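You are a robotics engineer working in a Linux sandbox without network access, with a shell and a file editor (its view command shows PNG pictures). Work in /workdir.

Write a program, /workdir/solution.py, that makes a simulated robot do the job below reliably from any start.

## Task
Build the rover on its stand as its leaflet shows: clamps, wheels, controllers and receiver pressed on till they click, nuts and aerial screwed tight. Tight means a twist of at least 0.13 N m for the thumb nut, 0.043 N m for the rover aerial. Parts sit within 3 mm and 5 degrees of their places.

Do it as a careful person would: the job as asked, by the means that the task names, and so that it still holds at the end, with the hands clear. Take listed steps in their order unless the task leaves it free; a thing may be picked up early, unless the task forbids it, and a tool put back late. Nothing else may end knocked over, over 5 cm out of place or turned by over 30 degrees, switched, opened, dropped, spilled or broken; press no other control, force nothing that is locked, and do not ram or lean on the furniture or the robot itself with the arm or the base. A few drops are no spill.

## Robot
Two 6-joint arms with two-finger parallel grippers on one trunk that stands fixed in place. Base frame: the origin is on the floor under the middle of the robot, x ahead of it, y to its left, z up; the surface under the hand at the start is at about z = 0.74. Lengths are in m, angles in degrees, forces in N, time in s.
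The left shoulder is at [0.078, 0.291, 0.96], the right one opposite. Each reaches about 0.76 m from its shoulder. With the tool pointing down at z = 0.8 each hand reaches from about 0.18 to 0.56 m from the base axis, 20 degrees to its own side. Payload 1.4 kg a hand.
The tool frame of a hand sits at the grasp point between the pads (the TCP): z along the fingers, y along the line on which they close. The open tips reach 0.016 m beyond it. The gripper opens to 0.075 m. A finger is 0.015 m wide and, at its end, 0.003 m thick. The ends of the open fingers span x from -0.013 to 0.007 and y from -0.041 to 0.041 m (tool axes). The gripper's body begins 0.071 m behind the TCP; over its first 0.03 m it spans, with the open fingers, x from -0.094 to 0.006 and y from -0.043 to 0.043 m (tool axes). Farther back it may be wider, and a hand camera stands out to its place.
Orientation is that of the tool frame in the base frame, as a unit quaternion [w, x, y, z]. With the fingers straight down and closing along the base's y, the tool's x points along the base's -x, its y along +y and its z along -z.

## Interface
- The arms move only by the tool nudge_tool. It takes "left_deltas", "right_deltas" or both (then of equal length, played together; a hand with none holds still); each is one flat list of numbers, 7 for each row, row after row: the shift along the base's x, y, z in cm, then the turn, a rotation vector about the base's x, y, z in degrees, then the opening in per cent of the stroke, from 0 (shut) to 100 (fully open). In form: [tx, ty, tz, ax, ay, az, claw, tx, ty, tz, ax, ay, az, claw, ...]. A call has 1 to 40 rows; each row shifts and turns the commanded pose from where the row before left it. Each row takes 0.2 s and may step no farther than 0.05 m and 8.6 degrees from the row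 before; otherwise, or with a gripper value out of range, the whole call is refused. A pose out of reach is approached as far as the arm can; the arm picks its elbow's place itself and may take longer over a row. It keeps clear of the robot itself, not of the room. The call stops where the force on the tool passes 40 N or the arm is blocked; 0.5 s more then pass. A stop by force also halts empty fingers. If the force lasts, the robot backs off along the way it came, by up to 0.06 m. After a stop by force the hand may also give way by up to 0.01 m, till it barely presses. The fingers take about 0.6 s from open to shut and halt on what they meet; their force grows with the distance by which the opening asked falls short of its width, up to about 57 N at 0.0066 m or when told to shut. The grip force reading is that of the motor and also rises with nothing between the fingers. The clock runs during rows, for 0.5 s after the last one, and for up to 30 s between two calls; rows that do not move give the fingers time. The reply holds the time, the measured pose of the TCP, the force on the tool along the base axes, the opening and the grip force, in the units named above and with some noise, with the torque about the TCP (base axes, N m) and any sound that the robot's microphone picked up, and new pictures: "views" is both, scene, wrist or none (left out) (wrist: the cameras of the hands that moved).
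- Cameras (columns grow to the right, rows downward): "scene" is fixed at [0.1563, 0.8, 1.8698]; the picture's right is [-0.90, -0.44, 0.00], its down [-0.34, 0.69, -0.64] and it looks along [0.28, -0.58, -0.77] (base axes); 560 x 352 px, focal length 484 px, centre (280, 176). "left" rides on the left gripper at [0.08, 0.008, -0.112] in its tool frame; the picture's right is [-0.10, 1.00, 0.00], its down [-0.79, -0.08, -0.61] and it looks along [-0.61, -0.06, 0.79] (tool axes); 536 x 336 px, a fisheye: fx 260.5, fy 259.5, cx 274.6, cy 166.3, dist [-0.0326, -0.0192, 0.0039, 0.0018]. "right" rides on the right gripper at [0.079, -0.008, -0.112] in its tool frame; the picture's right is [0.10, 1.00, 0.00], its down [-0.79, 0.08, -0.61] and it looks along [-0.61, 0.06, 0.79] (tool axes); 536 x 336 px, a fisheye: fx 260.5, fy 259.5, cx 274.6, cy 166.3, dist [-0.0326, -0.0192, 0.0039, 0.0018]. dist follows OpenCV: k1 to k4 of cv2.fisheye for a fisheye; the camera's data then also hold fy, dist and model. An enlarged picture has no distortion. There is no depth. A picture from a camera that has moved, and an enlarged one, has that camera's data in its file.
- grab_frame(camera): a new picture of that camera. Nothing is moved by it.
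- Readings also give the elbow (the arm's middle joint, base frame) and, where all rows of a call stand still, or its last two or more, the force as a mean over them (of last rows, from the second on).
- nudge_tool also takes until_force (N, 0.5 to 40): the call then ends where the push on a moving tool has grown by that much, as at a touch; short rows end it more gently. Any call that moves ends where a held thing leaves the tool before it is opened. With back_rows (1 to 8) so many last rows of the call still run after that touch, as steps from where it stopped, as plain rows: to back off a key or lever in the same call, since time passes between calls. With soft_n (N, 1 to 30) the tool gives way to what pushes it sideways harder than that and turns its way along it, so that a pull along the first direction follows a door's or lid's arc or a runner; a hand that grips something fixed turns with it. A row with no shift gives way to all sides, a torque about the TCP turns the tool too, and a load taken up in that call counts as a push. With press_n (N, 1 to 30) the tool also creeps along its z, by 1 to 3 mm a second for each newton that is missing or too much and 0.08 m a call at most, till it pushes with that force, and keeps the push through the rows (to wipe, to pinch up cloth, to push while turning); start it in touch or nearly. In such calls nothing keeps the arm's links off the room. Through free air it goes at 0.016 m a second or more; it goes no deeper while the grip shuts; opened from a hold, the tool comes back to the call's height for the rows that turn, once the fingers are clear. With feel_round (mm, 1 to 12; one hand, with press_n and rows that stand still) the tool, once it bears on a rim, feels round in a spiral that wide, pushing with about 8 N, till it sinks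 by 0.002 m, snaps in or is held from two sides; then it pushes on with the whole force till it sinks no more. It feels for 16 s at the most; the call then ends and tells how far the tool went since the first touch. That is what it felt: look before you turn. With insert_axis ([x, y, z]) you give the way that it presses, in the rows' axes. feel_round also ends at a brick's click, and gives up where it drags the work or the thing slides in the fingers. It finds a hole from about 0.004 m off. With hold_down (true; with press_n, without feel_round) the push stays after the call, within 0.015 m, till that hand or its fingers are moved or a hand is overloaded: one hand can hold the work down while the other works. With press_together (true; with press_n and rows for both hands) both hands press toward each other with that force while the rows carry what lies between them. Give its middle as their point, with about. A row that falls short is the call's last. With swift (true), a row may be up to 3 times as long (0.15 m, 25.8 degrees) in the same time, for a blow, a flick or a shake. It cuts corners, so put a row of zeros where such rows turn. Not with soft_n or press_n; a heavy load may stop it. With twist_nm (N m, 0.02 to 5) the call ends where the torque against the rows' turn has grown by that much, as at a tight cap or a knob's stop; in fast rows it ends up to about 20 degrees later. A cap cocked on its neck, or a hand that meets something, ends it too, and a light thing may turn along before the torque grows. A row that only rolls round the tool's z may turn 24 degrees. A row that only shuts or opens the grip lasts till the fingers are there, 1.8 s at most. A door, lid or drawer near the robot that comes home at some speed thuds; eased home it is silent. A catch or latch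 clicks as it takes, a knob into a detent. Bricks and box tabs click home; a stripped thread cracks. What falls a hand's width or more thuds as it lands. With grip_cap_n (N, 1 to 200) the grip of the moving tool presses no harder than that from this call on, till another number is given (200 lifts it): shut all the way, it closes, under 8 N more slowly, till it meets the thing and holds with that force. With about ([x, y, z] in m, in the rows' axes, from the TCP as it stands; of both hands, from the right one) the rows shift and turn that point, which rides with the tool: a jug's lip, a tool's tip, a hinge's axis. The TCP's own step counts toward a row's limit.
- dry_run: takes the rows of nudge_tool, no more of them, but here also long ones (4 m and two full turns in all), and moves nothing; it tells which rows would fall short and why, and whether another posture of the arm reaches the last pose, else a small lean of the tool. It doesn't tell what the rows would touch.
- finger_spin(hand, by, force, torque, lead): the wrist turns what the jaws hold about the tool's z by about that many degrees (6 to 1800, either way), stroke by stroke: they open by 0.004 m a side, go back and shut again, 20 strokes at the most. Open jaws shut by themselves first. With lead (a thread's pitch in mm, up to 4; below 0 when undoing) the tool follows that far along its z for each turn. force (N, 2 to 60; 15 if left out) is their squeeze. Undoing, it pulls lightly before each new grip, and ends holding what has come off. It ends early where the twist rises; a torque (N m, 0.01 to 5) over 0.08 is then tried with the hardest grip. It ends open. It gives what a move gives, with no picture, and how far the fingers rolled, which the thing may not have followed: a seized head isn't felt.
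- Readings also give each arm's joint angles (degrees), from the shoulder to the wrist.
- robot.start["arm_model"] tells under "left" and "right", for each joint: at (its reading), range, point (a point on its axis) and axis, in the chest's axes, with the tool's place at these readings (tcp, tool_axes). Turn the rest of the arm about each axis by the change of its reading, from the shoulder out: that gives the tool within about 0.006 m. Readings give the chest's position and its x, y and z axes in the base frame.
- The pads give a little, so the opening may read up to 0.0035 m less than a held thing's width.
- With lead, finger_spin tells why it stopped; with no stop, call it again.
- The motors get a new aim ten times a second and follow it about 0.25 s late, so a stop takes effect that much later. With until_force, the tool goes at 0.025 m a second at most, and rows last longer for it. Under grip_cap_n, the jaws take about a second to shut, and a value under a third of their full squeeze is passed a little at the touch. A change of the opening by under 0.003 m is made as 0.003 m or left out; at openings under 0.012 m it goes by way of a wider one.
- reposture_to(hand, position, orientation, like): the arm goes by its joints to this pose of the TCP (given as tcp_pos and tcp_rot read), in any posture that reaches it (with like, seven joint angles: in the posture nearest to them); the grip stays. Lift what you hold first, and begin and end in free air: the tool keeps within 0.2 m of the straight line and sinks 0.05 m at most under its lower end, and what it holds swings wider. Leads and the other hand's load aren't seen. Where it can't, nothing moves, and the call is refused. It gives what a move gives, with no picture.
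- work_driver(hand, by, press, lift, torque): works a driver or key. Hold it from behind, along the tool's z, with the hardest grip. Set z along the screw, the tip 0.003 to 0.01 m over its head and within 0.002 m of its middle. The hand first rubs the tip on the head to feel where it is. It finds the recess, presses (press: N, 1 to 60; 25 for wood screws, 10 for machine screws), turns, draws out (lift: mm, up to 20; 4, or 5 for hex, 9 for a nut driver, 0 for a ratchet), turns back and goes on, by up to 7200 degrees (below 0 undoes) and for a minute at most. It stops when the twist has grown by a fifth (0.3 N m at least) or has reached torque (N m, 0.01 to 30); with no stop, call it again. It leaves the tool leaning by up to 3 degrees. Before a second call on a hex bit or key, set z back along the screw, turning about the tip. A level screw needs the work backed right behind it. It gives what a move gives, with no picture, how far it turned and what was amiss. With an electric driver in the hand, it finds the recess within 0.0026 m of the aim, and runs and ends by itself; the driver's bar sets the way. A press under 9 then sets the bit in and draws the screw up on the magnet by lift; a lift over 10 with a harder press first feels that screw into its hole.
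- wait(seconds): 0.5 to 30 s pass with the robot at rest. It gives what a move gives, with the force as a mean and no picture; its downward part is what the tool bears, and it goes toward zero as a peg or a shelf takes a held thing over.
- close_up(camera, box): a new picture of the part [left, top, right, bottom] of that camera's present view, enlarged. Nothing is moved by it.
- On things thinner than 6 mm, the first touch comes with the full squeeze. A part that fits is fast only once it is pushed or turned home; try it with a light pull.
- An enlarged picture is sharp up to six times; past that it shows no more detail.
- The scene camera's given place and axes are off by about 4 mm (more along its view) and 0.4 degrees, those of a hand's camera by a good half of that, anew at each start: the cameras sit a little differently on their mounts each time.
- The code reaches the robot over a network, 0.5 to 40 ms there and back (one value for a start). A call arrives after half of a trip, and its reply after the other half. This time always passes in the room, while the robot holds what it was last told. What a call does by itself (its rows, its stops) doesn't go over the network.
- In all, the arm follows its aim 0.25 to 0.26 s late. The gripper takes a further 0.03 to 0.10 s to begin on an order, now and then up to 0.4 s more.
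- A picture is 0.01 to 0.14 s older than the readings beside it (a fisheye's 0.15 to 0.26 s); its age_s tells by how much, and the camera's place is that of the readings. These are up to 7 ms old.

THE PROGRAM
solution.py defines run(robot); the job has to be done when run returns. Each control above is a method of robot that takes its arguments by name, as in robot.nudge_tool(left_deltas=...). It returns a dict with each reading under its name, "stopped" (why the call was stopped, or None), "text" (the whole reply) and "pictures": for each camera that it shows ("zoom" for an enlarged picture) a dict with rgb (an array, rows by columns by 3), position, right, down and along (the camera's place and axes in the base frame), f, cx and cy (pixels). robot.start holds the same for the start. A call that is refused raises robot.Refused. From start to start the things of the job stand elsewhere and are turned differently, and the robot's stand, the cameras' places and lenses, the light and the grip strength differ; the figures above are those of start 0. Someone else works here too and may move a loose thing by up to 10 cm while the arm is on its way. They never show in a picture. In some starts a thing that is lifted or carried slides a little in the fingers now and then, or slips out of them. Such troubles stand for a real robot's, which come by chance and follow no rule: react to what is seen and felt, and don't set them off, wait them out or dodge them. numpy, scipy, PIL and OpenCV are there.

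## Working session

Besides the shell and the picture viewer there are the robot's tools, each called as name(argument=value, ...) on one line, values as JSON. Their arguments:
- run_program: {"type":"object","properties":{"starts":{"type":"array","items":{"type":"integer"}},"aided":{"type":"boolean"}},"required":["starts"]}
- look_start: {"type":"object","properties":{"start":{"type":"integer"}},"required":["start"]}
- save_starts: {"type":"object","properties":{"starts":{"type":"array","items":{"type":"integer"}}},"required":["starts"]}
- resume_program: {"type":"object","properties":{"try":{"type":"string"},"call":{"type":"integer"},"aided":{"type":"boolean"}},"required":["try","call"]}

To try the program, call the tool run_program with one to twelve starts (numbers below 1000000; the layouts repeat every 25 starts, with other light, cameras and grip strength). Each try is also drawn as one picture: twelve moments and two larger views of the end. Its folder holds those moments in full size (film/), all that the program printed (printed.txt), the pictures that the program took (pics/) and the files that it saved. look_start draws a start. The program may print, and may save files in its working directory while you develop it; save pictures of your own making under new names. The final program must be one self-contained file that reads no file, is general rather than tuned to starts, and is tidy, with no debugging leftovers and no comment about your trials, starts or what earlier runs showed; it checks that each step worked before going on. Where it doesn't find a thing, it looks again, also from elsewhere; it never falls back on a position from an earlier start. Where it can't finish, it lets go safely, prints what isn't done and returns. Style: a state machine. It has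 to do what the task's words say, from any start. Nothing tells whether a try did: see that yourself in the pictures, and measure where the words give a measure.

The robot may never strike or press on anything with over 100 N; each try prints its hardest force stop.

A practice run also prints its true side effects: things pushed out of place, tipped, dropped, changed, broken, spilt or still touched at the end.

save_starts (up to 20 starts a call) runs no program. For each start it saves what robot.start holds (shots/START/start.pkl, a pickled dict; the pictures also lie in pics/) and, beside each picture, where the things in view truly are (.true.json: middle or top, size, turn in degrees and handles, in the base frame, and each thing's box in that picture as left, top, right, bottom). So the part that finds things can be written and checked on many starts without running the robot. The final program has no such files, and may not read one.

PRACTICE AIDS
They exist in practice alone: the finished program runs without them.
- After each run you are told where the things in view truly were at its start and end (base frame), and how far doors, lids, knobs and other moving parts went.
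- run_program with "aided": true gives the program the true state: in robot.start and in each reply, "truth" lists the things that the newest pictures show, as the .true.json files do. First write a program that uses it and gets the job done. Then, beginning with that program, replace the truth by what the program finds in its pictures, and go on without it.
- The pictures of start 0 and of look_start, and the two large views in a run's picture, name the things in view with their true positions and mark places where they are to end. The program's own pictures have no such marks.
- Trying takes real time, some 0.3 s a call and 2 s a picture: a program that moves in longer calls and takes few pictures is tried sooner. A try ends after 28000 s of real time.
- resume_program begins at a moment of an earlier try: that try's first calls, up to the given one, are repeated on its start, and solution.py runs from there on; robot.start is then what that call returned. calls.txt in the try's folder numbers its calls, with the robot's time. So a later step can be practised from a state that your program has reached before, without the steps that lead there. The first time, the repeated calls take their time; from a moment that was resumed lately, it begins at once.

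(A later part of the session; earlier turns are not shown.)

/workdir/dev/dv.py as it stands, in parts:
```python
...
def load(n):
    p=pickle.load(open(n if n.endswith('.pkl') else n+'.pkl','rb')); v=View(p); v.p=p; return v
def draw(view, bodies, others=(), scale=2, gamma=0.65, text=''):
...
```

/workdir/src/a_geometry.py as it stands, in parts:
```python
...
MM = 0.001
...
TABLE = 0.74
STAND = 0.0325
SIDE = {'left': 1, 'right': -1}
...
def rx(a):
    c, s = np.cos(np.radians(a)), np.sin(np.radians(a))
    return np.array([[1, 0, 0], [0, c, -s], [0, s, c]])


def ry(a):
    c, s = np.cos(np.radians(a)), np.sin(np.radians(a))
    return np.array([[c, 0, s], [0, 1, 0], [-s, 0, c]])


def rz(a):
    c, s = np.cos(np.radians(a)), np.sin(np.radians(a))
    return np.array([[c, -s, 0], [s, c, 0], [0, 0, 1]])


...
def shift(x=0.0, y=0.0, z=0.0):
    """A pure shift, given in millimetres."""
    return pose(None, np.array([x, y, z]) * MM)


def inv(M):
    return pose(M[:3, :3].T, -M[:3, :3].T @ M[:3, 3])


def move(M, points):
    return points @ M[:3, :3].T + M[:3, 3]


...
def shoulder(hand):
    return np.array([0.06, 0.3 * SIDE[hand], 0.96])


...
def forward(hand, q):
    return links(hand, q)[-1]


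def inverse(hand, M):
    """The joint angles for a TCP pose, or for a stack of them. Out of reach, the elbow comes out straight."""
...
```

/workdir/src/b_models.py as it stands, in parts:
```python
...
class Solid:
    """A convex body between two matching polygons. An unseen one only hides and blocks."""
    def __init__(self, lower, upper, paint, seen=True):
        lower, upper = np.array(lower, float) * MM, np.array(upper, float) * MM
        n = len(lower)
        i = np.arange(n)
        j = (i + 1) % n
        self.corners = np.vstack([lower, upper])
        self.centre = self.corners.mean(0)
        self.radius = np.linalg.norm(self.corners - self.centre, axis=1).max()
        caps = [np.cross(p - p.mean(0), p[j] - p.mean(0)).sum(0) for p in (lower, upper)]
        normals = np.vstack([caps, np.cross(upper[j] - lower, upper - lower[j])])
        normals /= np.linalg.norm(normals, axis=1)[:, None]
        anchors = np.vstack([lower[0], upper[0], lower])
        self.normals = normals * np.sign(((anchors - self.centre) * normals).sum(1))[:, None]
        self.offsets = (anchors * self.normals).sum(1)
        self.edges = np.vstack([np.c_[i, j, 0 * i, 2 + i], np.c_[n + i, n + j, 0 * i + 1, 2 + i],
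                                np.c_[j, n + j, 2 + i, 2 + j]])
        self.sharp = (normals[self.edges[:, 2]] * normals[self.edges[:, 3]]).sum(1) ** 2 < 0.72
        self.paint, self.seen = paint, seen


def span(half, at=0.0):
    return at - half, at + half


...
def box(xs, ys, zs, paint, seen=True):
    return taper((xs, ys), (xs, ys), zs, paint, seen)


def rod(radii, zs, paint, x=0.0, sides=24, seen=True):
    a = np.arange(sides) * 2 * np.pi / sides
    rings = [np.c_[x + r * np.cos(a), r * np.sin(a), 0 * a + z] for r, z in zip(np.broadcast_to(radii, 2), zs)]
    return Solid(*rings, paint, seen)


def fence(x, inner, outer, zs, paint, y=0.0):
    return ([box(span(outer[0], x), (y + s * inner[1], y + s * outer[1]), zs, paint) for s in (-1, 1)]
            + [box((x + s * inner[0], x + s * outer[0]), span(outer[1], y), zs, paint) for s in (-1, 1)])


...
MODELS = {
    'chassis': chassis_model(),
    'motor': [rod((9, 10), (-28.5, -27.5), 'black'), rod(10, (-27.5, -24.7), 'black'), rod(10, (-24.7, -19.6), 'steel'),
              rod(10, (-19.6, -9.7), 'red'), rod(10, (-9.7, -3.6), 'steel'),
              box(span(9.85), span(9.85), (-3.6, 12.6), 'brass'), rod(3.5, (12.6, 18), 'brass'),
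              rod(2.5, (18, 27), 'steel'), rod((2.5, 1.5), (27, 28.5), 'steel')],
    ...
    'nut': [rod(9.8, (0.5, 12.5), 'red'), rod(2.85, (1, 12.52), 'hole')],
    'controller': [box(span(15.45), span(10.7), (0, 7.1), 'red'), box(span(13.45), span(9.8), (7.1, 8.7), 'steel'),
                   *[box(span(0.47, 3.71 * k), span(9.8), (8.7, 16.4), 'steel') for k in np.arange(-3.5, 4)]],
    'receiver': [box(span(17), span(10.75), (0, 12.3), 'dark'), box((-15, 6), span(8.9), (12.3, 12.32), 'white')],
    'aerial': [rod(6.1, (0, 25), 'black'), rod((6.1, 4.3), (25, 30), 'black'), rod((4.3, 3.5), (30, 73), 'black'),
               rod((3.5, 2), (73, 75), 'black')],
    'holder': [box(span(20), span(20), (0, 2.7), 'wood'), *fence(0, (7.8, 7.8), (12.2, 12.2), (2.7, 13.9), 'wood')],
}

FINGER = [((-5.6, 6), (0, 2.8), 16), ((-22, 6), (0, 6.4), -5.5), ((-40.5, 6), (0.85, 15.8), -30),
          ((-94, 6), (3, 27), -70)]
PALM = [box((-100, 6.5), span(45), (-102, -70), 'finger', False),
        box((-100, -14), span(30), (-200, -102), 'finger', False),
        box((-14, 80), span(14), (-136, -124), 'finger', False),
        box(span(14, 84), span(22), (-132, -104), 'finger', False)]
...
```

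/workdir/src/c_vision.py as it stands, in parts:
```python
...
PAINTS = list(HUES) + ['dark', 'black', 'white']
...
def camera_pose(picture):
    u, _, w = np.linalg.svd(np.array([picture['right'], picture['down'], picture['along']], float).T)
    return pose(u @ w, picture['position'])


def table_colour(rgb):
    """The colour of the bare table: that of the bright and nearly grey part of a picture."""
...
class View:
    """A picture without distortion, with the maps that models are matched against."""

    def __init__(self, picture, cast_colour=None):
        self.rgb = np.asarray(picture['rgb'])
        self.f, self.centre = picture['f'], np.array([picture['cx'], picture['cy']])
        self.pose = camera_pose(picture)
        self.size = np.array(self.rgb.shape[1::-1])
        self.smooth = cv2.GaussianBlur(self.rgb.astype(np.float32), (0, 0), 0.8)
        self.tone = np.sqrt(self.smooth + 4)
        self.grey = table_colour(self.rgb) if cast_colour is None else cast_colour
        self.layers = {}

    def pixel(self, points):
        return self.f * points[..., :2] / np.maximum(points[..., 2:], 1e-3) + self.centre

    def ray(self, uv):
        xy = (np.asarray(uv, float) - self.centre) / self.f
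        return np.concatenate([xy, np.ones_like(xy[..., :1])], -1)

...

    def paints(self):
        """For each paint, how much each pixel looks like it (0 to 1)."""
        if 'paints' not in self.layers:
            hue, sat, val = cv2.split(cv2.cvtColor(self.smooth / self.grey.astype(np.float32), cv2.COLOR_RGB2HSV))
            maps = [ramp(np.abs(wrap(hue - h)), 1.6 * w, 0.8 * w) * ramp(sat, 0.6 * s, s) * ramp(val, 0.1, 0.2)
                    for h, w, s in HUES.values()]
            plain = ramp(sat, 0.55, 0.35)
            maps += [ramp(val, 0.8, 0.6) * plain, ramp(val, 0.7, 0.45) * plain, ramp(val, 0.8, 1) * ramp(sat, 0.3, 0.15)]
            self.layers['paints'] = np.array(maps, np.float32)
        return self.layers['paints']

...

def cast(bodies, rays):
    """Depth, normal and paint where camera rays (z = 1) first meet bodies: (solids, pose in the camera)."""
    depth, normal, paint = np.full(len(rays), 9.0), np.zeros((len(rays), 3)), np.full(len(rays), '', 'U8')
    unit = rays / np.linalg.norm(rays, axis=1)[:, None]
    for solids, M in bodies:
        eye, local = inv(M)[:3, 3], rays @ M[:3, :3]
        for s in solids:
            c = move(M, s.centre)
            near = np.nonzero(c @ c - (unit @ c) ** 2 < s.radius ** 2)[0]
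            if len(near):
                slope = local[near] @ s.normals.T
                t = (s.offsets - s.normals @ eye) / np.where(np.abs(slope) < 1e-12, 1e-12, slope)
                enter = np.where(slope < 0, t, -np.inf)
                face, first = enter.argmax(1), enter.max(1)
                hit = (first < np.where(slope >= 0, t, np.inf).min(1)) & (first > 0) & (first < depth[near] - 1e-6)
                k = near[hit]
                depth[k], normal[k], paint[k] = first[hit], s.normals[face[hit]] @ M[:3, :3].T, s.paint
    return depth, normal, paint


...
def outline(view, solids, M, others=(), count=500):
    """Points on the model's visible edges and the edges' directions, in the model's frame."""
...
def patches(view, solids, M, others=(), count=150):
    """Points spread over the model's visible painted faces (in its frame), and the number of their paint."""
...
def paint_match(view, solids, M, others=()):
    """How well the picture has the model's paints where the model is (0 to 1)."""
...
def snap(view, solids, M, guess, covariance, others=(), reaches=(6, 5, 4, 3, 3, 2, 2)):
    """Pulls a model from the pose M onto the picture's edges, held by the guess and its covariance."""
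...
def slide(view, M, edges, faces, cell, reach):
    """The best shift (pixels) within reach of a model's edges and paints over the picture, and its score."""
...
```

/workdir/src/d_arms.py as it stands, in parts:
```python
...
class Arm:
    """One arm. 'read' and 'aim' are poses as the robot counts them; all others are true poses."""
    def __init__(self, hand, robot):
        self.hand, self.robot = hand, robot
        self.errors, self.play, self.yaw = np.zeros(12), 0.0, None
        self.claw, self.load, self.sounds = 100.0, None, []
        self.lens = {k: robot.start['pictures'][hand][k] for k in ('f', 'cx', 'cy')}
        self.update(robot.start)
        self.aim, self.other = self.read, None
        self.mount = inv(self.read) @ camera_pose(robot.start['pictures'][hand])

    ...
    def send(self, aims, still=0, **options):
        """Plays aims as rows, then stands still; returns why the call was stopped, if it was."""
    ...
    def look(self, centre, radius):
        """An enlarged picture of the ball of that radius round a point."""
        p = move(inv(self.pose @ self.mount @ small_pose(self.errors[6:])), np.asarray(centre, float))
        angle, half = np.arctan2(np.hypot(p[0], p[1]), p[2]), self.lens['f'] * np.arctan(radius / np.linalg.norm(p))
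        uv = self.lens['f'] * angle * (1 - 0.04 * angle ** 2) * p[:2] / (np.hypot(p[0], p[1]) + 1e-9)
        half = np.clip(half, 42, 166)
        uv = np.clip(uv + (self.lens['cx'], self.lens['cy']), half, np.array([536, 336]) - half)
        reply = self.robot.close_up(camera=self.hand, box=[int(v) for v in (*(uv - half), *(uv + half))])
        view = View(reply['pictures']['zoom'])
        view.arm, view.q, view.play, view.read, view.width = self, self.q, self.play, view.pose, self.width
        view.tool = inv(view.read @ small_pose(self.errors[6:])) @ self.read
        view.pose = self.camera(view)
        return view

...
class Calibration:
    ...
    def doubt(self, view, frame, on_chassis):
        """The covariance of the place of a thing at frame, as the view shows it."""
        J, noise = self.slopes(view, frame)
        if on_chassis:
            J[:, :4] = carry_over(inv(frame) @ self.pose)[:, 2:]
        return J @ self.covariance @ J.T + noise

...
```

View /tmp/a.png

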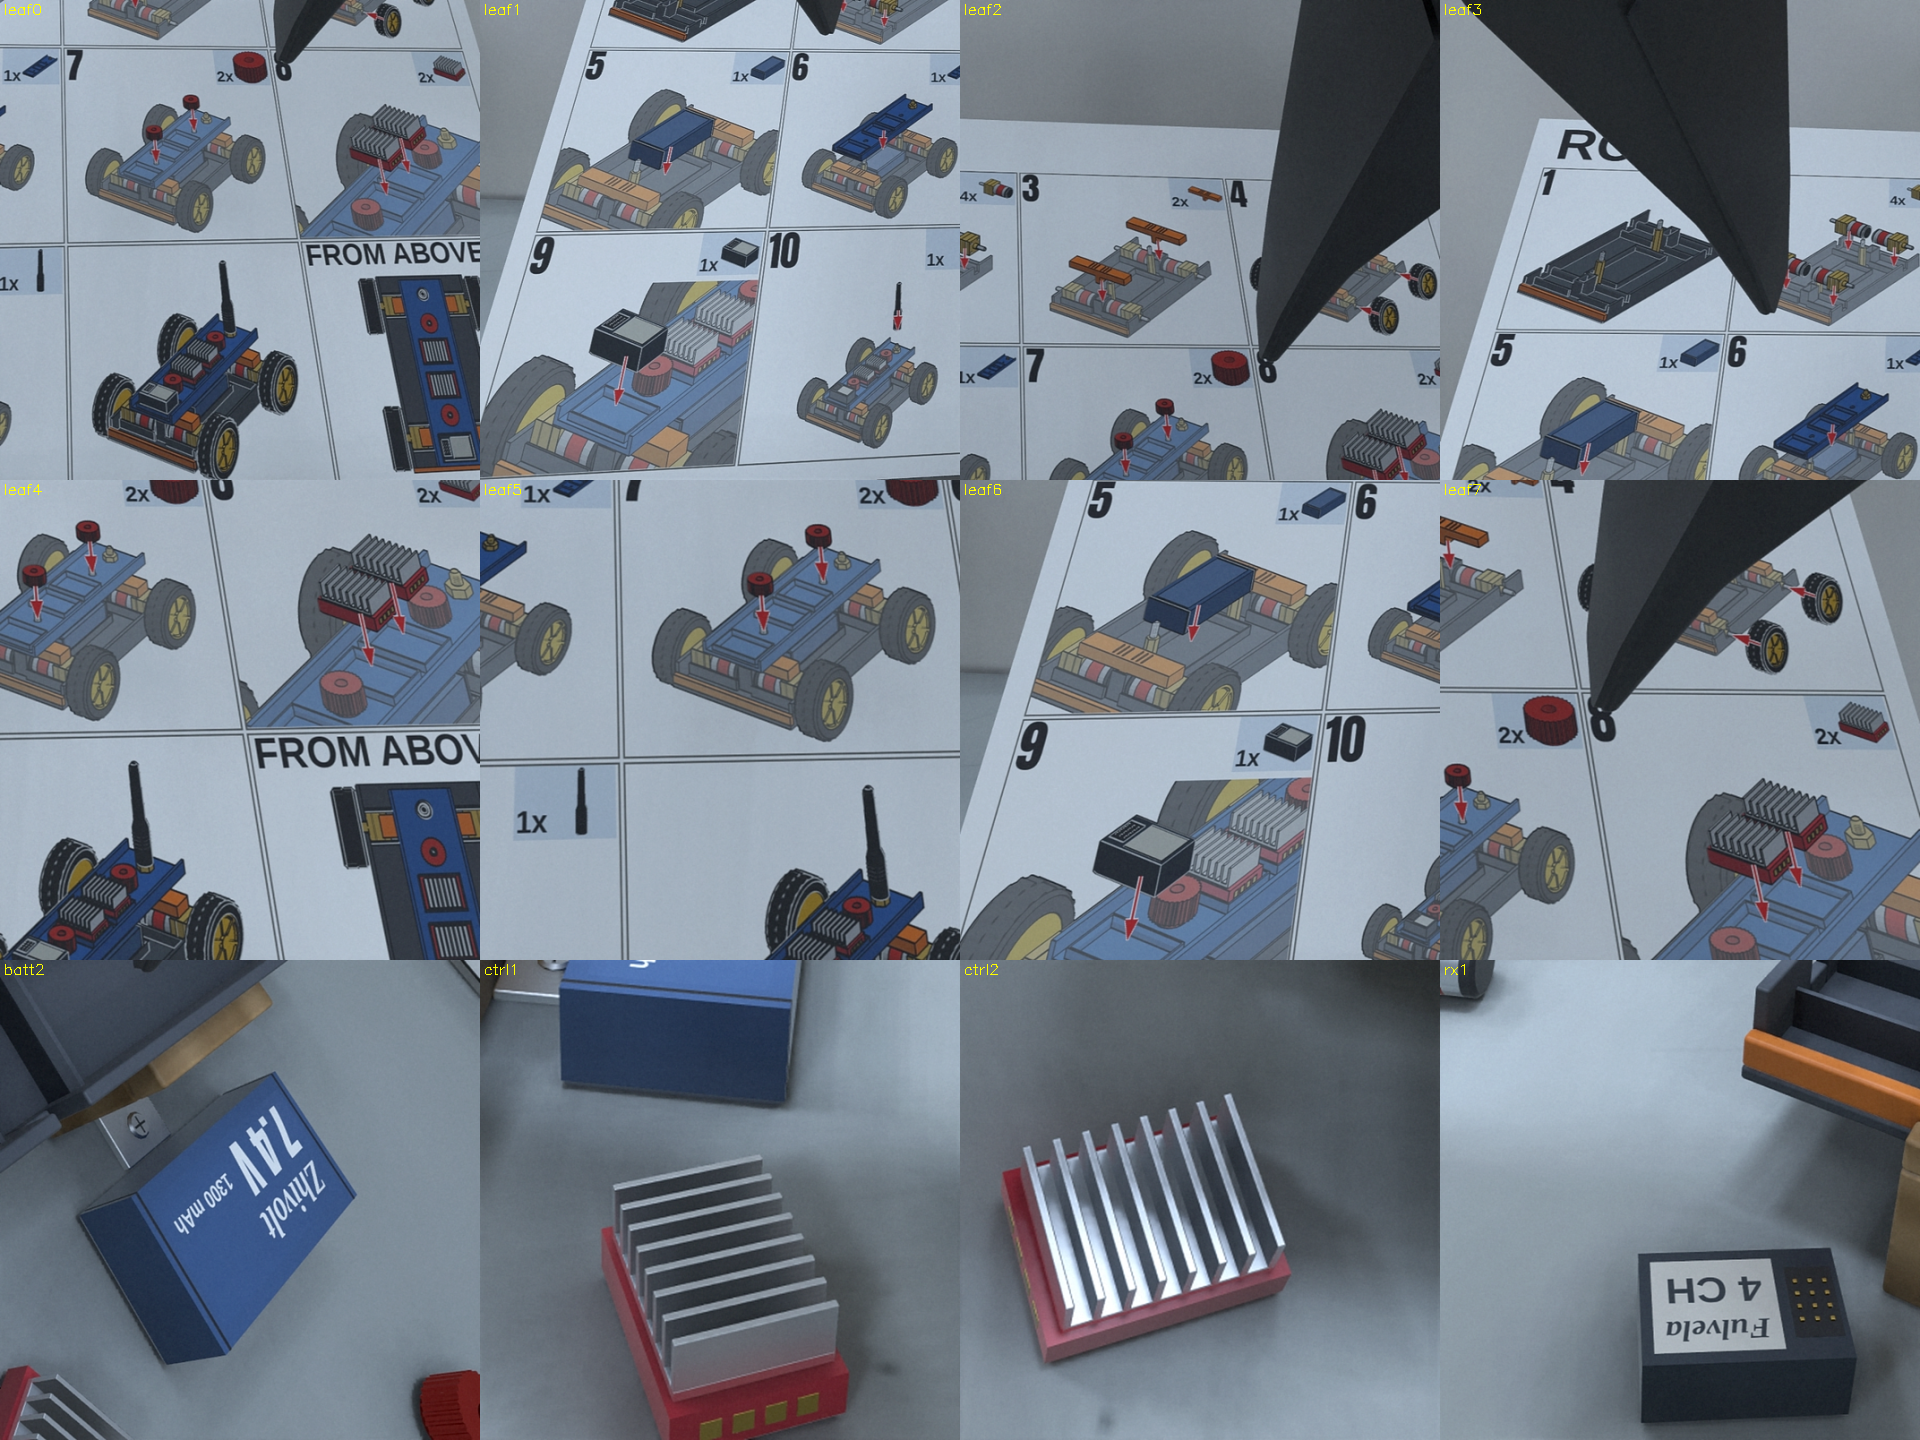

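```bash
cd /workdir; python3 - <<'E'
s=open('src/b_models.py').read()
s=s.replace("""    'holder': [box(span(20), span(20), (0, 2.7), 'wood'), *fence(0, (7.8, 7.8), (12.2, 12.2), (2.7, 13.9), 'wood')],
}
""","""    'holder': [box(span(20), span(20), (0, 2.7), 'wood'), *fence(0, (7.8, 7.8), (12.2, 12.2), (2.7, 13.9), 'wood')],
    'rack': [box((-33, 139), span(48), (0, 5), 'wood'), *fence(73, (8.3, 4.4), (15, 11), (5, 16.7), 'wood'),
             rod(2.2, (5, 14), 'wood', 122, 8),
             *[s for y in (-26, 26) for s in fence(0, (22, 11.5), (25.5, 15), (5, 10), 'wood', y)]],
}
CONTENTS = {'rack': [('wheel', pose(rx(-90), (0, y * MM, 32.3 * MM))) for y in (-26, 26)],
            'holder': [('aerial', shift(z=2.7))]}
""")
s=s.replace("""        self.paint, self.seen = paint, seen

""","""        self.paint, self.seen = paint, seen

    def moved(self, M):
        return Solid(*np.split(move(M, self.corners) / MM, 2), self.paint, self.seen)

""")
open('src/b_models.py','w').write(s)
s=open('src/c_vision.py').read()
s=s.replace("""    def paints(self):""","""    def crop(self, uv, half):
        low = np.maximum(uv - half, 0).astype(int)
        u, v = (slice(a, int(b + half) + 1) for a, b in zip(low, uv))
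        return View(self.rgb[v, u], self.f, self.centre - low, self.pose, self.grey)

    def ground(self, uv, height):
        \"\"\"Where the rays of pixels meet a level plane.\"\"\"
        rays = self.ray(uv) @ self.pose[:3, :3].T
        return self.pose[:3, 3] + rays * (height - self.pose[2, 3]) / np.minimum(rays[..., 2:], -1e-3)

    def paints(self):""")
s=s.replace("""    def __init__(self, picture, cast_colour=None):
        self.rgb = np.asarray(picture['rgb'])
        self.f, self.centre = picture['f'], np.array([picture['cx'], picture['cy']])
        self.pose = camera_pose(picture)
""","""    def __init__(self, rgb, f, centre, place, grey=None):
        self.rgb, self.f, self.centre, self.pose = np.asarray(rgb), f, np.array(centre, float), place
""")
s=s.replace("table_colour(self.rgb) if cast_colour is None else cast_colour","table_colour(self.rgb) if grey is None else grey")
s=s.replace("""def cast(bodies, rays):""","""def view_of(picture):
    return View(picture['rgb'], picture['f'], (picture['cx'], picture['cy']), camera_pose(picture))


def cast(bodies, rays):""")
open('src/c_vision.py','w').write(s)
s=open('src/d_arms.py').read()
s=s.replace("View(reply['pictures']['zoom'])","view_of(reply['pictures']['zoom'])")
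open('src/d_arms.py','w').write(s)
s=open('dev/dv.py').read()
s=s.replace("v=View(p)","v=view_of(p)")
open('dev/dv.py','w').write(s)
E
cat > src/e_world.py <<'E'
from d_arms import *  #dev


# ---------------------------------------------------------------- finding things on the table

def kind(count, paint, spot, area, rest=np.eye(4), period=360):
    """How many there are; their telling paint, its middle (mm) and its area (mm2); how they lie; their symmetry."""
    return SimpleNamespace(count=count, paint=paint, spot=np.array(spot) * MM, area=area, rest=rest, period=period)


KINDS = {
    'chassis': kind(1, 'orange', (-90, 0, 4), (150, 1500), pose(None, (0, 0, STAND))),
    'rack': kind(2, 'wood', (62, 0, 5), (5000, 26000)),
    'holder': kind(1, 'wood', (0, 0, 5), (500, 3500), period=90),
    'deck': kind(1, 'blue', (0, 0, 4), (3500, 16000)),
    'battery': kind(1, 'blue', (0, 0, 12), (900, 5500), period=180),
    'clamp': kind(2, 'orange', (0, 0, 3), (250, 2400), pose(rx(90), (0, 0, 7.85 * MM))),
    'motor': kind(4, 'red', (0, 0, -14.6), (50, 600), pose(ry(90), (0, 0, 9.9 * MM))),
    'nut': kind(2, 'red', (0, 0, 7), (120, 900), period=10),
    'controller': kind(2, 'red', (0, 0, 5), (60, 1500), period=180),
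    'receiver': kind(1, 'dark', (0, 0, 7), (200, 2000)),
    'wheel': kind(4, 'black', (0, 0, 0), (700, 5000), pose(rx(-90), (0, 0, 27.3 * MM)), 180),
    'aerial': kind(1, 'black', (0, 0, 30), (300, 2500), pose(ry(90), (0, 0, 6 * MM))),
}
WORK_AREA = np.array([[0.22, -0.78], [0.84, 0.56]])


def surface(solids, spacing=2.5 * MM):
    """Points along all edges of the solids, and more sparsely over their ends."""
    points = []
    for s in solids:
        ends = list(s.corners[s.edges[:, :2]])
        for ring in np.split(s.corners, 2):
            lines = [(ring[0], ring[1], ring[3], ring[2])] if len(ring) == 4 else []
            for a, b, c, d in lines:
                n = int(np.linalg.norm(b - a) / (3 * spacing)) + 2
                ends += list(zip(np.linspace(a, b, n)[1:-1], np.linspace(c, d, n)[1:-1]))
        points += [np.linspace(a, b, int(np.linalg.norm(b - a) / spacing) + 2) for a, b in ends]
    points = np.vstack(points)
    return points[np.unique(np.round(points / (0.5 * spacing)), axis=0, return_index=True)[1]]


SURFACES = {name: surface(solids) for name, solids in MODELS.items()}


class Thing:
    """A thing that lies loose, or rides on a parent: the chassis or an arm."""

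    def __init__(self, name, M, merit=0.0):
        self.name, self.local, self.parent, self.merit = name, M, None, merit

    @property
    def pose(self):
        return self.local if self.parent is None else self.parent.pose @ self.local

    @property
    def solids(self):
        return MODELS[self.name]

    def put(self, M, parent=None):
        self.parent, self.local = parent, M if parent is None else inv(parent.pose) @ M


def with_contents(name):
    return MODELS[name] + [s.moved(M) for inner, M in CONTENTS.get(name, []) for s in MODELS[inner]]


def within_reach(point):
    near = min(np.linalg.norm(point[:2] - shoulder(hand)[:2]) for hand in SIDE) < 0.78
    return near and (point[:2] > WORK_AREA[0]).all() and (point[:2] < WORK_AREA[1]).all()


def blobs(view, name, table, others):
    """The places on the table of the patches that have a kind's paint and size and belong to nothing known."""
    sort = KINDS[name]
    height = table + move(sort.rest, sort.spot)[2]
    mask = (view.paints()[PAINTS.index(sort.paint)] > 0.5).astype(np.uint8)
    for solids, M in others:
        for s in solids:
            corners = move(M, s.corners)
            if corners[:, 2].min() > 0.01:
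                cv2.fillConvexPoly(mask, cv2.convexHull(np.round(view.pixel(corners)).astype(np.int32)), 0)
    scale = view.f * MM / np.linalg.norm(view.ground(view.size / 2, height) - view.pose[:3, 3])
    mask = cv2.morphologyEx(mask, cv2.MORPH_CLOSE, np.ones((int(2 * scale) * 2 + 1,) * 2, np.uint8))
    if sort.paint in ('dark', 'black'):
        mask = cv2.morphologyEx(mask, cv2.MORPH_OPEN, np.ones((int(2 * scale) * 2 + 1,) * 2, np.uint8))
    _, _, stats, middles = cv2.connectedComponentsWithStats(mask)
    for pixels, uv in zip(stats[1:, 4], middles[1:]):
        point, right, below = view.ground(uv + [(0, 0), (1, 0), (0, 1)], height)
        area = pixels * abs(np.cross(right - point, below - point)[2]) / MM ** 2
        if sort.area[0] < area < sort.area[1] and within_reach(point):
            yield point


def recognise(view, name, point, others):
    """The best pose of a kind of thing that lies with its telling patch at point, and the merit of the fit."""
    sort, solids, back = KINDS[name], with_contents(name), inv(view.pose)
    size = np.linalg.norm(SURFACES[name] - sort.spot, axis=1).max()
    scale = view.f / move(back, point)[2]
    reach = (0.007 + 0.2 * size) * scale
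    view = view.crop(view.pixel(move(back, point)), reach + (size + 0.03) * scale)
    cell, finds = int(np.clip(round(size * scale / 20), 1, 4)), []
    for yaw in np.arange(0, sort.period, 10 if size > 0.05 else 15):
        M = pose(rz(yaw)) @ sort.rest
        M[:3, 3] = point - M[:3, :3] @ sort.spot
        edges, faces = outline(view, solids, back @ M, others, 100), patches(view, solids, back @ M, others, 70)
        if len(edges[0]) >= 12:
            step, score = slide(view, back @ M, edges, faces, cell, reach)
            M[:3, 3] += view.ground(view.pixel(move(back, point)) + step, point[2]) - point
            finds.append((score, M))
    best = (0.0, np.eye(4))
    for _, M in sorted(finds, key=lambda f: -f[0])[:3]:
        level = inv(M) @ pose(None, M[:3, 3])
        fit = snap(view, solids, back @ M, back @ M, doubt([0.5, 0.5, 8, 6, 6, 0.5], level), others,
                   (3 * cell + 2, 2 * cell + 2, cell + 2, 3, 3, 2, 2))
        merit = fit.found * paint_match(view, solids, fit.pose, others)
        best = max(best, (merit, view.pose @ fit.pose), key=lambda b: b[0])
    return best


def detect(view, names, table, others):
    """The things of these kinds that a view shows beside the known bodies, best first."""
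    finds = [(*recognise(view, name, point, others), name) for name in names for point in blobs(view, name, table, others)]
    things = []
    for merit, M, name in sorted(finds, key=lambda f: -f[0]):
        if merit > 0.2 and all(np.linalg.norm(M[:2, 3] - t.pose[:2, 3]) > 0.022 for t in things):
            things.append(Thing(name, M, merit))
    return things


def overview(robot):
    """The work area as the scene camera sees it, pieced together from enlarged pictures."""
    whole = view_of(robot.start['pictures']['scene'])
    corners = np.array([(x, y, TABLE) for x in WORK_AREA[:, 0] for y in WORK_AREA[:, 1]])
    corners = move(inv(whole.pose), corners)
    uv = whole.pixel(corners)
    low, high = np.maximum(uv.min(0), 0).astype(int), np.minimum(uv.max(0), whole.size).astype(int)
    zoom = corners[:, 2].mean() / whole.f / (0.9 * MM)
    tile, area = (whole.size / zoom).astype(int), cv2.convexHull(uv.astype(np.float32))
    centre = (whole.centre - low) * zoom
    size = tuple(int(v) for v in (high - low) * zoom)
    rgb = np.zeros(size[::-1] + (3,), np.uint8)
    starts = [np.linspace(a, b - t, int((b - a - t) / (t - 4)) + 2).astype(int) for a, b, t in zip(low, high, tile)]
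    for corner in itertools.product(*starts):
        frame = (corner + tile * np.array([(0, 0), (1, 0), (1, 1), (0, 1)])).astype(np.float32)
        if cv2.intersectConvexConvex(area, frame)[0] > 0.05 * np.prod(tile):
            picture = robot.close_up(camera='scene', box=[int(v) for v in (*frame[0], *frame[2])])['pictures']['zoom']
            k = whole.f * zoom / picture['f']
            warp = np.array([[k, 0, centre[0] - k * picture['cx']], [0, k, centre[1] - k * picture['cy']]])
            cv2.warpAffine(np.ascontiguousarray(picture['rgb']), warp, size, rgb, borderMode=cv2.BORDER_TRANSPARENT)
    return View(rgb, whole.f * zoom, centre, whole.pose)
E
cat > solution.py <<'E'
import sys,pickle; sys.path.insert(0,'/workdir/src')
from e_world import *
def run(robot):
    arms=[Arm(h,robot) for h in SIDE]; arms[0].other,arms[1].other=arms[1],arms[0]
    for a in arms:
        q0=inverse(a.hand,a.read); q1=np.array([0,-50,110,85,90,0.])
        print(a.send([forward(a.hand,q0+(q1-q0)*t) for t in np.linspace(0,1,12)[1:]],2), a.q, a.read[:3,3], a.reply['t'])
    v=overview(robot); pickle.dump((v.rgb,v.f,v.centre,v.pose),open('overview.pkl','wb')); print(v.size)
E
```

```text
(no output)
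```

run_program(starts=[3,4,5,8,9,10])

```text
start 3: the program ran to its end; ended at 6 s after 10 calls; force stops 0; side effects: none; picture: runs/010_start3/film.png
truly, at the start (base frame, m): gear motor middle [0.349, 0.1, 0.75], turned 85.0 degrees; gear motor middle [0.387, -0.129, 0.75], turned 82.0 degrees; gear motor middle [0.531, 0.198, 0.75], turned 92.0 degrees; gear motor middle [0.47, -0.152, 0.75], turned 60.0 degrees; rover battery middle [0.444, -0.048, 0.749], turned -179.0 degrees; rover deck middle [0.492, -0.45, 0.747], turned -154.0 degrees; rover wheel middle [0.617, 0.195, 0.772], turned 136.0 degrees; rover wheel middle [0.483, -0.232, 0.772], turned 104.0 degrees; rover wheel middle [0.597, 0.243, 0.772], turned 136.0 degrees; rover wheel middle [0.48, -0.284, 0.772], turned 104.0 degrees; motor clamp middle [0.442, 0.224, 0.748], turned -145.0 degrees; thumb nut middle [0.412, 0.044, 0.746], turned 41.0 degrees; motor clamp middle [0.579, -0.237, 0.753], turned 98.0 degrees; thumb nut middle [0.671, -0.315, 0.746], turned 86.0 degrees; motor controller middle [0.644, -0.144, 0.748], turned 145.0 degrees; motor controller middle [0.48, 0.115, 0.748], turned -38.0 degrees
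truly, at the end (base frame, m): gear motor middle [0.349, 0.1, 0.75], turned 85.0 degrees; gear motor middle [0.387, -0.129, 0.75], turned 82.0 degrees; gear motor middle [0.531, 0.198, 0.75], turned 92.0 degrees; gear motor middle [0.47, -0.152, 0.75], turned 60.0 degrees; rover battery middle [0.444, -0.048, 0.749], turned -179.0 degrees; rover deck middle [0.492, -0.45, 0.747], turned -154.0 degrees; rover wheel middle [0.617, 0.195, 0.772], turned 136.0 degrees; rover wheel middle [0.483, -0.232, 0.772], turned 104.0 degrees; rover wheel middle [0.597, 0.243, 0.772], turned 136.0 degrees; rover wheel middle [0.48, -0.284, 0.772], turned 104.0 degrees; motor clamp middle [0.442, 0.224, 0.748], turned -145.0 degrees; thumb nut middle [0.412, 0.044, 0.746], turned 41.0 degrees; motor clamp middle [0.579, -0.237, 0.753], turned 98.0 degrees; thumb nut middle [0.671, -0.315, 0.746], turned 86.0 degrees; motor controller middle [0.644, -0.144, 0.748], turned 145.0 degrees; motor controller middle [0.48, 0.115, 0.748], turned -38.0 degrees
None [ -0.9 -49.8 109.4  85.3  89.8  -0.4] [0.1612 0.3014 1.0843] 3.1
None [ -0.3 -49.9 109.8  85.   90.   -0.3] [ 0.1623 -0.3007  1.0832] 6.3
[1334 1019]

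start 4: the program ran to its end; ended at 7 s after 14 calls; force stops 0; side effects: none; picture: runs/010_start4/film.png
truly, at the start (base frame, m): gear motor middle [0.424, 0.116, 0.75], turned 88.0 degrees; gear motor middle [0.574, -0.158, 0.75], turned 83.0 degrees; gear motor middle [0.517, 0.161, 0.75], turned 107.0 degrees; gear motor middle [0.507, -0.172, 0.75], turned 63.0 degrees; rover battery middle [0.622, 0.163, 0.749], turned 60.0 degrees; rover deck middle [0.585, -0.388, 0.747], turned -97.0 degrees; rover wheel middle [0.507, 0.292, 0.772], turned 116.0 degrees; rover wheel middle [0.495, -0.257, 0.772], turned 105.0 degrees; rover wheel middle [0.504, 0.344, 0.772], turned 116.0 degrees; rover wheel middle [0.494, -0.309, 0.772], turned 105.0 degrees; motor clamp middle [0.72, 0.424, 0.748], turned -152.0 degrees; thumb nut middle [0.359, 0.347, 0.746], turned -83.0 degrees; motor clamp middle [0.319, -0.202, 0.748], turned 87.0 degrees; thumb nut middle [0.561, -0.507, 0.746], turned -117.0 degrees; motor controller middle [0.371, -0.354, 0.748], turned 104.0 degrees; motor controller middle [0.659, -0.18, 0.748], turned 118.0 degrees
truly, at the end (base frame, m): gear motor middle [0.424, 0.116, 0.75], turned 88.0 degrees; gear motor middle [0.574, -0.158, 0.75], turned 83.0 degrees; gear motor middle [0.517, 0.161, 0.75], turned 107.0 degrees; gear motor middle [0.507, -0.172, 0.75], turned 63.0 degrees; rover battery middle [0.622, 0.163, 0.749], turned 60.0 degrees; rover deck middle [0.585, -0.388, 0.747], turned -97.0 degrees; rover wheel middle [0.507, 0.292, 0.772], turned 116.0 degrees; rover wheel middle [0.495, -0.257, 0.772], turned 105.0 degrees; rover wheel middle [0.504, 0.344, 0.772], turned 116.0 degrees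; rover wheel middle [0.494, -0.309, 0.772], turned 105.0 degrees; motor clamp middle [0.72, 0.424, 0.748], turned -152.0 degrees; thumb nut middle [0.359, 0.347, 0.746], turned -83.0 degrees; motor clamp middle [0.319, -0.202, 0.748], turned 87.0 degrees; thumb nut middle [0.561, -0.507, 0.746], turned -117.0 degrees; motor controller middle [0.371, -0.354, 0.748], turned 104.0 degrees; motor controller middle [0.659, -0.18, 0.748], turned 118.0 degrees
None [  2.  -50.1 109.7  85.1  91.1   1.5] [0.1618 0.2986 1.0834] 3.1
None [-1.00e-01 -5.00e+01  1.10e+02  8.50e+01  8.98e+01  0.00e+00] [ 0.1617 -0.2997  1.0822] 6.3
[1214 1055]

start 5: the program ran to its end; ended at 7 s after 10 calls; force stops 0; side effects: none; picture: runs/010_start5/film.png
truly, at the start (base frame, m): gear motor middle [0.455, -0.025, 0.75], turned 87.0 degrees; gear motor middle [0.35, -0.228, 0.75], turned 117.0 degrees; gear motor middle [0.523, 0.0, 0.75], turned 75.0 degrees; gear motor middle [0.568, -0.366, 0.75], turned 120.0 degrees; rover battery middle [0.393, -0.072, 0.749], turned -159.0 degrees; rover deck middle [0.432, -0.662, 0.747], turned -30.0 degrees; rover wheel middle [0.478, 0.083, 0.772], turned 111.0 degrees; rover wheel middle [0.542, -0.442, 0.772], turned 97.0 degrees; rover wheel middle [0.48, 0.135, 0.772], turned 111.0 degrees; rover wheel middle [0.534, -0.494, 0.772], turned 97.0 degrees; motor clamp middle [0.67, 0.104, 0.748], turned -85.0 degrees; thumb nut middle [0.579, -0.052, 0.746], turned 51.0 degrees; motor clamp middle [0.659, -0.315, 0.748], turned -163.0 degrees; thumb nut middle [0.455, -0.334, 0.746], turned 85.0 degrees; motor controller middle [0.448, -0.499, 0.748], turned -179.0 degrees; motor controller middle [0.589, -0.268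, 0.748], turned -103.0 degrees
truly, at the end (base frame, m): gear motor middle [0.455, -0.025, 0.75], turned 87.0 degrees; gear motor middle [0.35, -0.228, 0.75], turned 117.0 degrees; gear motor middle [0.523, 0.0, 0.75], turned 75.0 degrees; gear motor middle [0.568, -0.366, 0.75], turned 120.0 degrees; rover battery middle [0.393, -0.072, 0.749], turned -159.0 degrees; rover deck middle [0.432, -0.662, 0.747], turned -30.0 degrees; rover wheel middle [0.478, 0.083, 0.772], turned 111.0 degrees; rover wheel middle [0.542, -0.442, 0.772], turned 97.0 degrees; rover wheel middle [0.48, 0.135, 0.772], turned 111.0 degrees; rover wheel middle [0.534, -0.494, 0.772], turned 97.0 degrees; motor clamp middle [0.67, 0.104, 0.748], turned -85.0 degrees; thumb nut middle [0.579, -0.052, 0.746], turned 51.0 degrees; motor clamp middle [0.659, -0.315, 0.748], turned -163.0 degrees; thumb nut middle [0.455, -0.334, 0.746], turned 85.0 degrees; motor controller middle [0.448, -0.499, 0.748], turned -179.0 degrees; motor controller middle [0.589, -0.268, 0.748], turned -103.0 degrees
None [  2.2 -49.7 109.6  84.9  91.3   1.7] [0.1629 0.2985 1.0837] 3.1
None [ -1.5 -49.8 109.8  84.9  88.7  -1.5] [ 0.1628 -0.3002  1.0833] 6.3
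[1373  987]

start 8: the program ran to its end; ended at 6 s after 10 calls; force stops 0; side effects: none; picture: runs/010_start8/film.png
truly, at the start (base frame, m): gear motor middle [0.518, 0.025, 0.75], turned 62.0 degrees; gear motor middle [0.523, -0.301, 0.75], turned 94.0 degrees; gear motor middle [0.67, 0.026, 0.75], turned 120.0 degrees; gear motor middle [0.575, -0.267, 0.75], turned 111.0 degrees; rover battery middle [0.687, -0.279, 0.749], turned 83.0 degrees; rover deck middle [0.452, -0.57, 0.747], turned 51.0 degrees; rover wheel middle [0.561, 0.156, 0.772], turned 115.0 degrees; rover wheel middle [0.548, -0.389, 0.772], turned 108.0 degrees; rover wheel middle [0.559, 0.208, 0.772], turned 115.0 degrees; rover wheel middle [0.549, -0.441, 0.772], turned 108.0 degrees; motor clamp middle [0.41, -0.12, 0.748], turned 1.0 degrees; thumb nut middle [0.351, 0.201, 0.746], turned -54.0 degrees; motor clamp middle [0.426, -0.299, 0.748], turned 177.0 degrees; thumb nut middle [0.42, -0.393, 0.746], turned -179.0 degrees; motor controller middle [0.485, -0.214, 0.748], turned 143.0 degrees; motor controller middle [0.735, -0.099, 0.748], turned -59.0 degrees
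truly, at the end (base frame, m): gear motor middle [0.518, 0.025, 0.75], turned 62.0 degrees; gear motor middle [0.523, -0.301, 0.75], turned 94.0 degrees; gear motor middle [0.67, 0.026, 0.75], turned 120.0 degrees; gear motor middle [0.575, -0.267, 0.75], turned 111.0 degrees; rover battery middle [0.687, -0.279, 0.749], turned 83.0 degrees; rover deck middle [0.452, -0.57, 0.747], turned 51.0 degrees; rover wheel middle [0.561, 0.156, 0.772], turned 115.0 degrees; rover wheel middle [0.548, -0.389, 0.772], turned 108.0 degrees; rover wheel middle [0.559, 0.208, 0.772], turned 115.0 degrees; rover wheel middle [0.549, -0.441, 0.772], turned 108.0 degrees; motor clamp middle [0.41, -0.12, 0.748], turned 1.0 degrees; thumb nut middle [0.351, 0.201, 0.746], turned -54.0 degrees; motor clamp middle [0.426, -0.299, 0.748], turned 177.0 degrees; thumb nut middle [0.42, -0.393, 0.746], turned -179.0 degrees; motor controller middle [0.485, -0.214, 0.748], turned 143.0 degrees; motor controller middle [0.735, -0.099, 0.748], turned -59.0 degrees
None [ -1.5 -49.7 109.6  85.   88.9  -1.6] [0.1626 0.3007 1.0833] 3.1
None [-2.000e-01 -4.970e+01  1.095e+02  8.540e+01  8.990e+01  1.000e-01] [ 0.1616 -0.3002  1.0832] 6.3
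[1249 1000]

start 9: the program ran to its end; ended at 6 s after 13 calls; force stops 0; side effects: none; picture: runs/010_start9/film.png
truly, at the start (base frame, m): gear motor middle [0.512, 0.066, 0.75], turned 104.0 degrees; gear motor middle [0.641, -0.304, 0.75], turned 53.0 degrees; gear motor middle [0.611, 0.0, 0.75], turned 63.0 degrees; gear motor middle [0.548, -0.253, 0.75], turned 113.0 degrees; rover battery middle [0.742, -0.037, 0.749], turned -6.0 degrees; rover deck middle [0.49, -0.519, 0.747], turned -88.0 degrees; rover wheel middle [0.519, 0.139, 0.772], turned 111.0 degrees; rover wheel middle [0.531, -0.374, 0.772], turned 104.0 degrees; rover wheel middle [0.521, 0.191, 0.772], turned 111.0 degrees; rover wheel middle [0.529, -0.426, 0.772], turned 104.0 degrees; motor clamp middle [0.432, 0.205, 0.748], turned -91.0 degrees; thumb nut middle [0.493, 0.271, 0.746], turned -95.0 degrees; motor clamp middle [0.441, -0.309, 0.748], turned 61.0 degrees; thumb nut middle [0.572, -0.604, 0.746], turned -49.0 degrees; motor controller middle [0.734, 0.074, 0.748], turned -112.0 degrees; motor controller middle [0.463, -0.114, 0.748], turned 112.0 degrees
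truly, at the end (base frame, m): gear motor middle [0.512, 0.066, 0.75], turned 104.0 degrees; gear motor middle [0.641, -0.304, 0.75], turned 53.0 degrees; gear motor middle [0.611, 0.0, 0.75], turned 63.0 degrees; gear motor middle [0.548, -0.253, 0.75], turned 113.0 degrees; rover battery middle [0.742, -0.037, 0.749], turned -6.0 degrees; rover deck middle [0.49, -0.519, 0.747], turned -88.0 degrees; rover wheel middle [0.519, 0.139, 0.772], turned 111.0 degrees; rover wheel middle [0.531, -0.374, 0.772], turned 104.0 degrees; rover wheel middle [0.521, 0.191, 0.772], turned 111.0 degrees; rover wheel middle [0.529, -0.426, 0.772], turned 104.0 degrees; motor clamp middle [0.432, 0.205, 0.748], turned -91.0 degrees; thumb nut middle [0.493, 0.271, 0.746], turned -95.0 degrees; motor clamp middle [0.441, -0.309, 0.748], turned 61.0 degrees; thumb nut middle [0.572, -0.604, 0.746], turned -49.0 degrees; motor controller middle [0.734, 0.074, 0.748], turned -112.0 degrees; motor controller middle [0.463, -0.114, 0.748], turned 112.0 degrees
None [ -0.6 -50.  109.5  85.4  89.6  -0.6] [0.1605 0.3006 1.0837] 3.1
None [ -0.7 -49.6 109.5  84.9  89.3  -0.9] [ 0.1632 -0.3     1.0842] 6.3
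[1502 1135]

start 10: the program ran to its end; ended at 6 s after 13 calls; force stops 0; side effects: none; picture: runs/010_start10/film.png
truly, at the start (base frame, m): gear motor middle [0.348, -0.01, 0.75], turned 67.0 degrees; gear motor middle [0.603, -0.195, 0.75], turned 88.0 degrees; gear motor middle [0.607, 0.101, 0.75], turned 127.0 degrees; gear motor middle [0.513, -0.234, 0.75], turned 62.0 degrees; rover battery middle [0.763, 0.188, 0.749], turned -165.0 degrees; rover deck middle [0.553, -0.531, 0.747], turned -79.0 degrees; rover wheel middle [0.509, 0.178, 0.772], turned 122.0 degrees; rover wheel middle [0.422, -0.379, 0.772], turned 100.0 degrees; rover wheel middle [0.501, 0.23, 0.772], turned 122.0 degrees; rover wheel middle [0.417, -0.43, 0.772], turned 100.0 degrees; motor clamp middle [0.314, 0.199, 0.748], turned -114.0 degrees; thumb nut middle [0.457, 0.331, 0.746], turned 162.0 degrees; motor clamp middle [0.679, -0.154, 0.748], turned -105.0 degrees; thumb nut middle [0.582, -0.295, 0.746], turned 167.0 degrees; motor controller middle [0.387, -0.135, 0.748], turned -58.0 degrees; motor controller middle [0.449, -0.176, 0.748], turned 114.0 degrees
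truly, at the end (base frame, m): gear motor middle [0.348, -0.01, 0.75], turned 67.0 degrees; gear motor middle [0.603, -0.195, 0.75], turned 88.0 degrees; gear motor middle [0.607, 0.101, 0.75], turned 127.0 degrees; gear motor middle [0.513, -0.234, 0.75], turned 62.0 degrees; rover battery middle [0.763, 0.188, 0.749], turned -165.0 degrees; rover deck middle [0.553, -0.531, 0.747], turned -79.0 degrees; rover wheel middle [0.509, 0.178, 0.772], turned 122.0 degrees; rover wheel middle [0.422, -0.379, 0.772], turned 100.0 degrees; rover wheel middle [0.501, 0.23, 0.772], turned 122.0 degrees; rover wheel middle [0.417, -0.43, 0.772], turned 100.0 degrees; motor clamp middle [0.314, 0.199, 0.748], turned -114.0 degrees; thumb nut middle [0.457, 0.331, 0.746], turned 162.0 degrees; motor clamp middle [0.679, -0.154, 0.748], turned -105.0 degrees; thumb nut middle [0.582, -0.295, 0.746], turned 167.0 degrees; motor controller middle [0.387, -0.135, 0.748], turned -58.0 degrees; motor controller middle [0.449, -0.176, 0.748], turned 114.0 degrees
None [  1.1 -50.  109.7  85.1  90.7   0.7] [0.1615 0.2995 1.0837] 3.1
None [ -1.1 -49.6 109.8  85.   89.1  -1.2] [ 0.1628 -0.3002  1.0824] 6.2
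[1570 1143]
```

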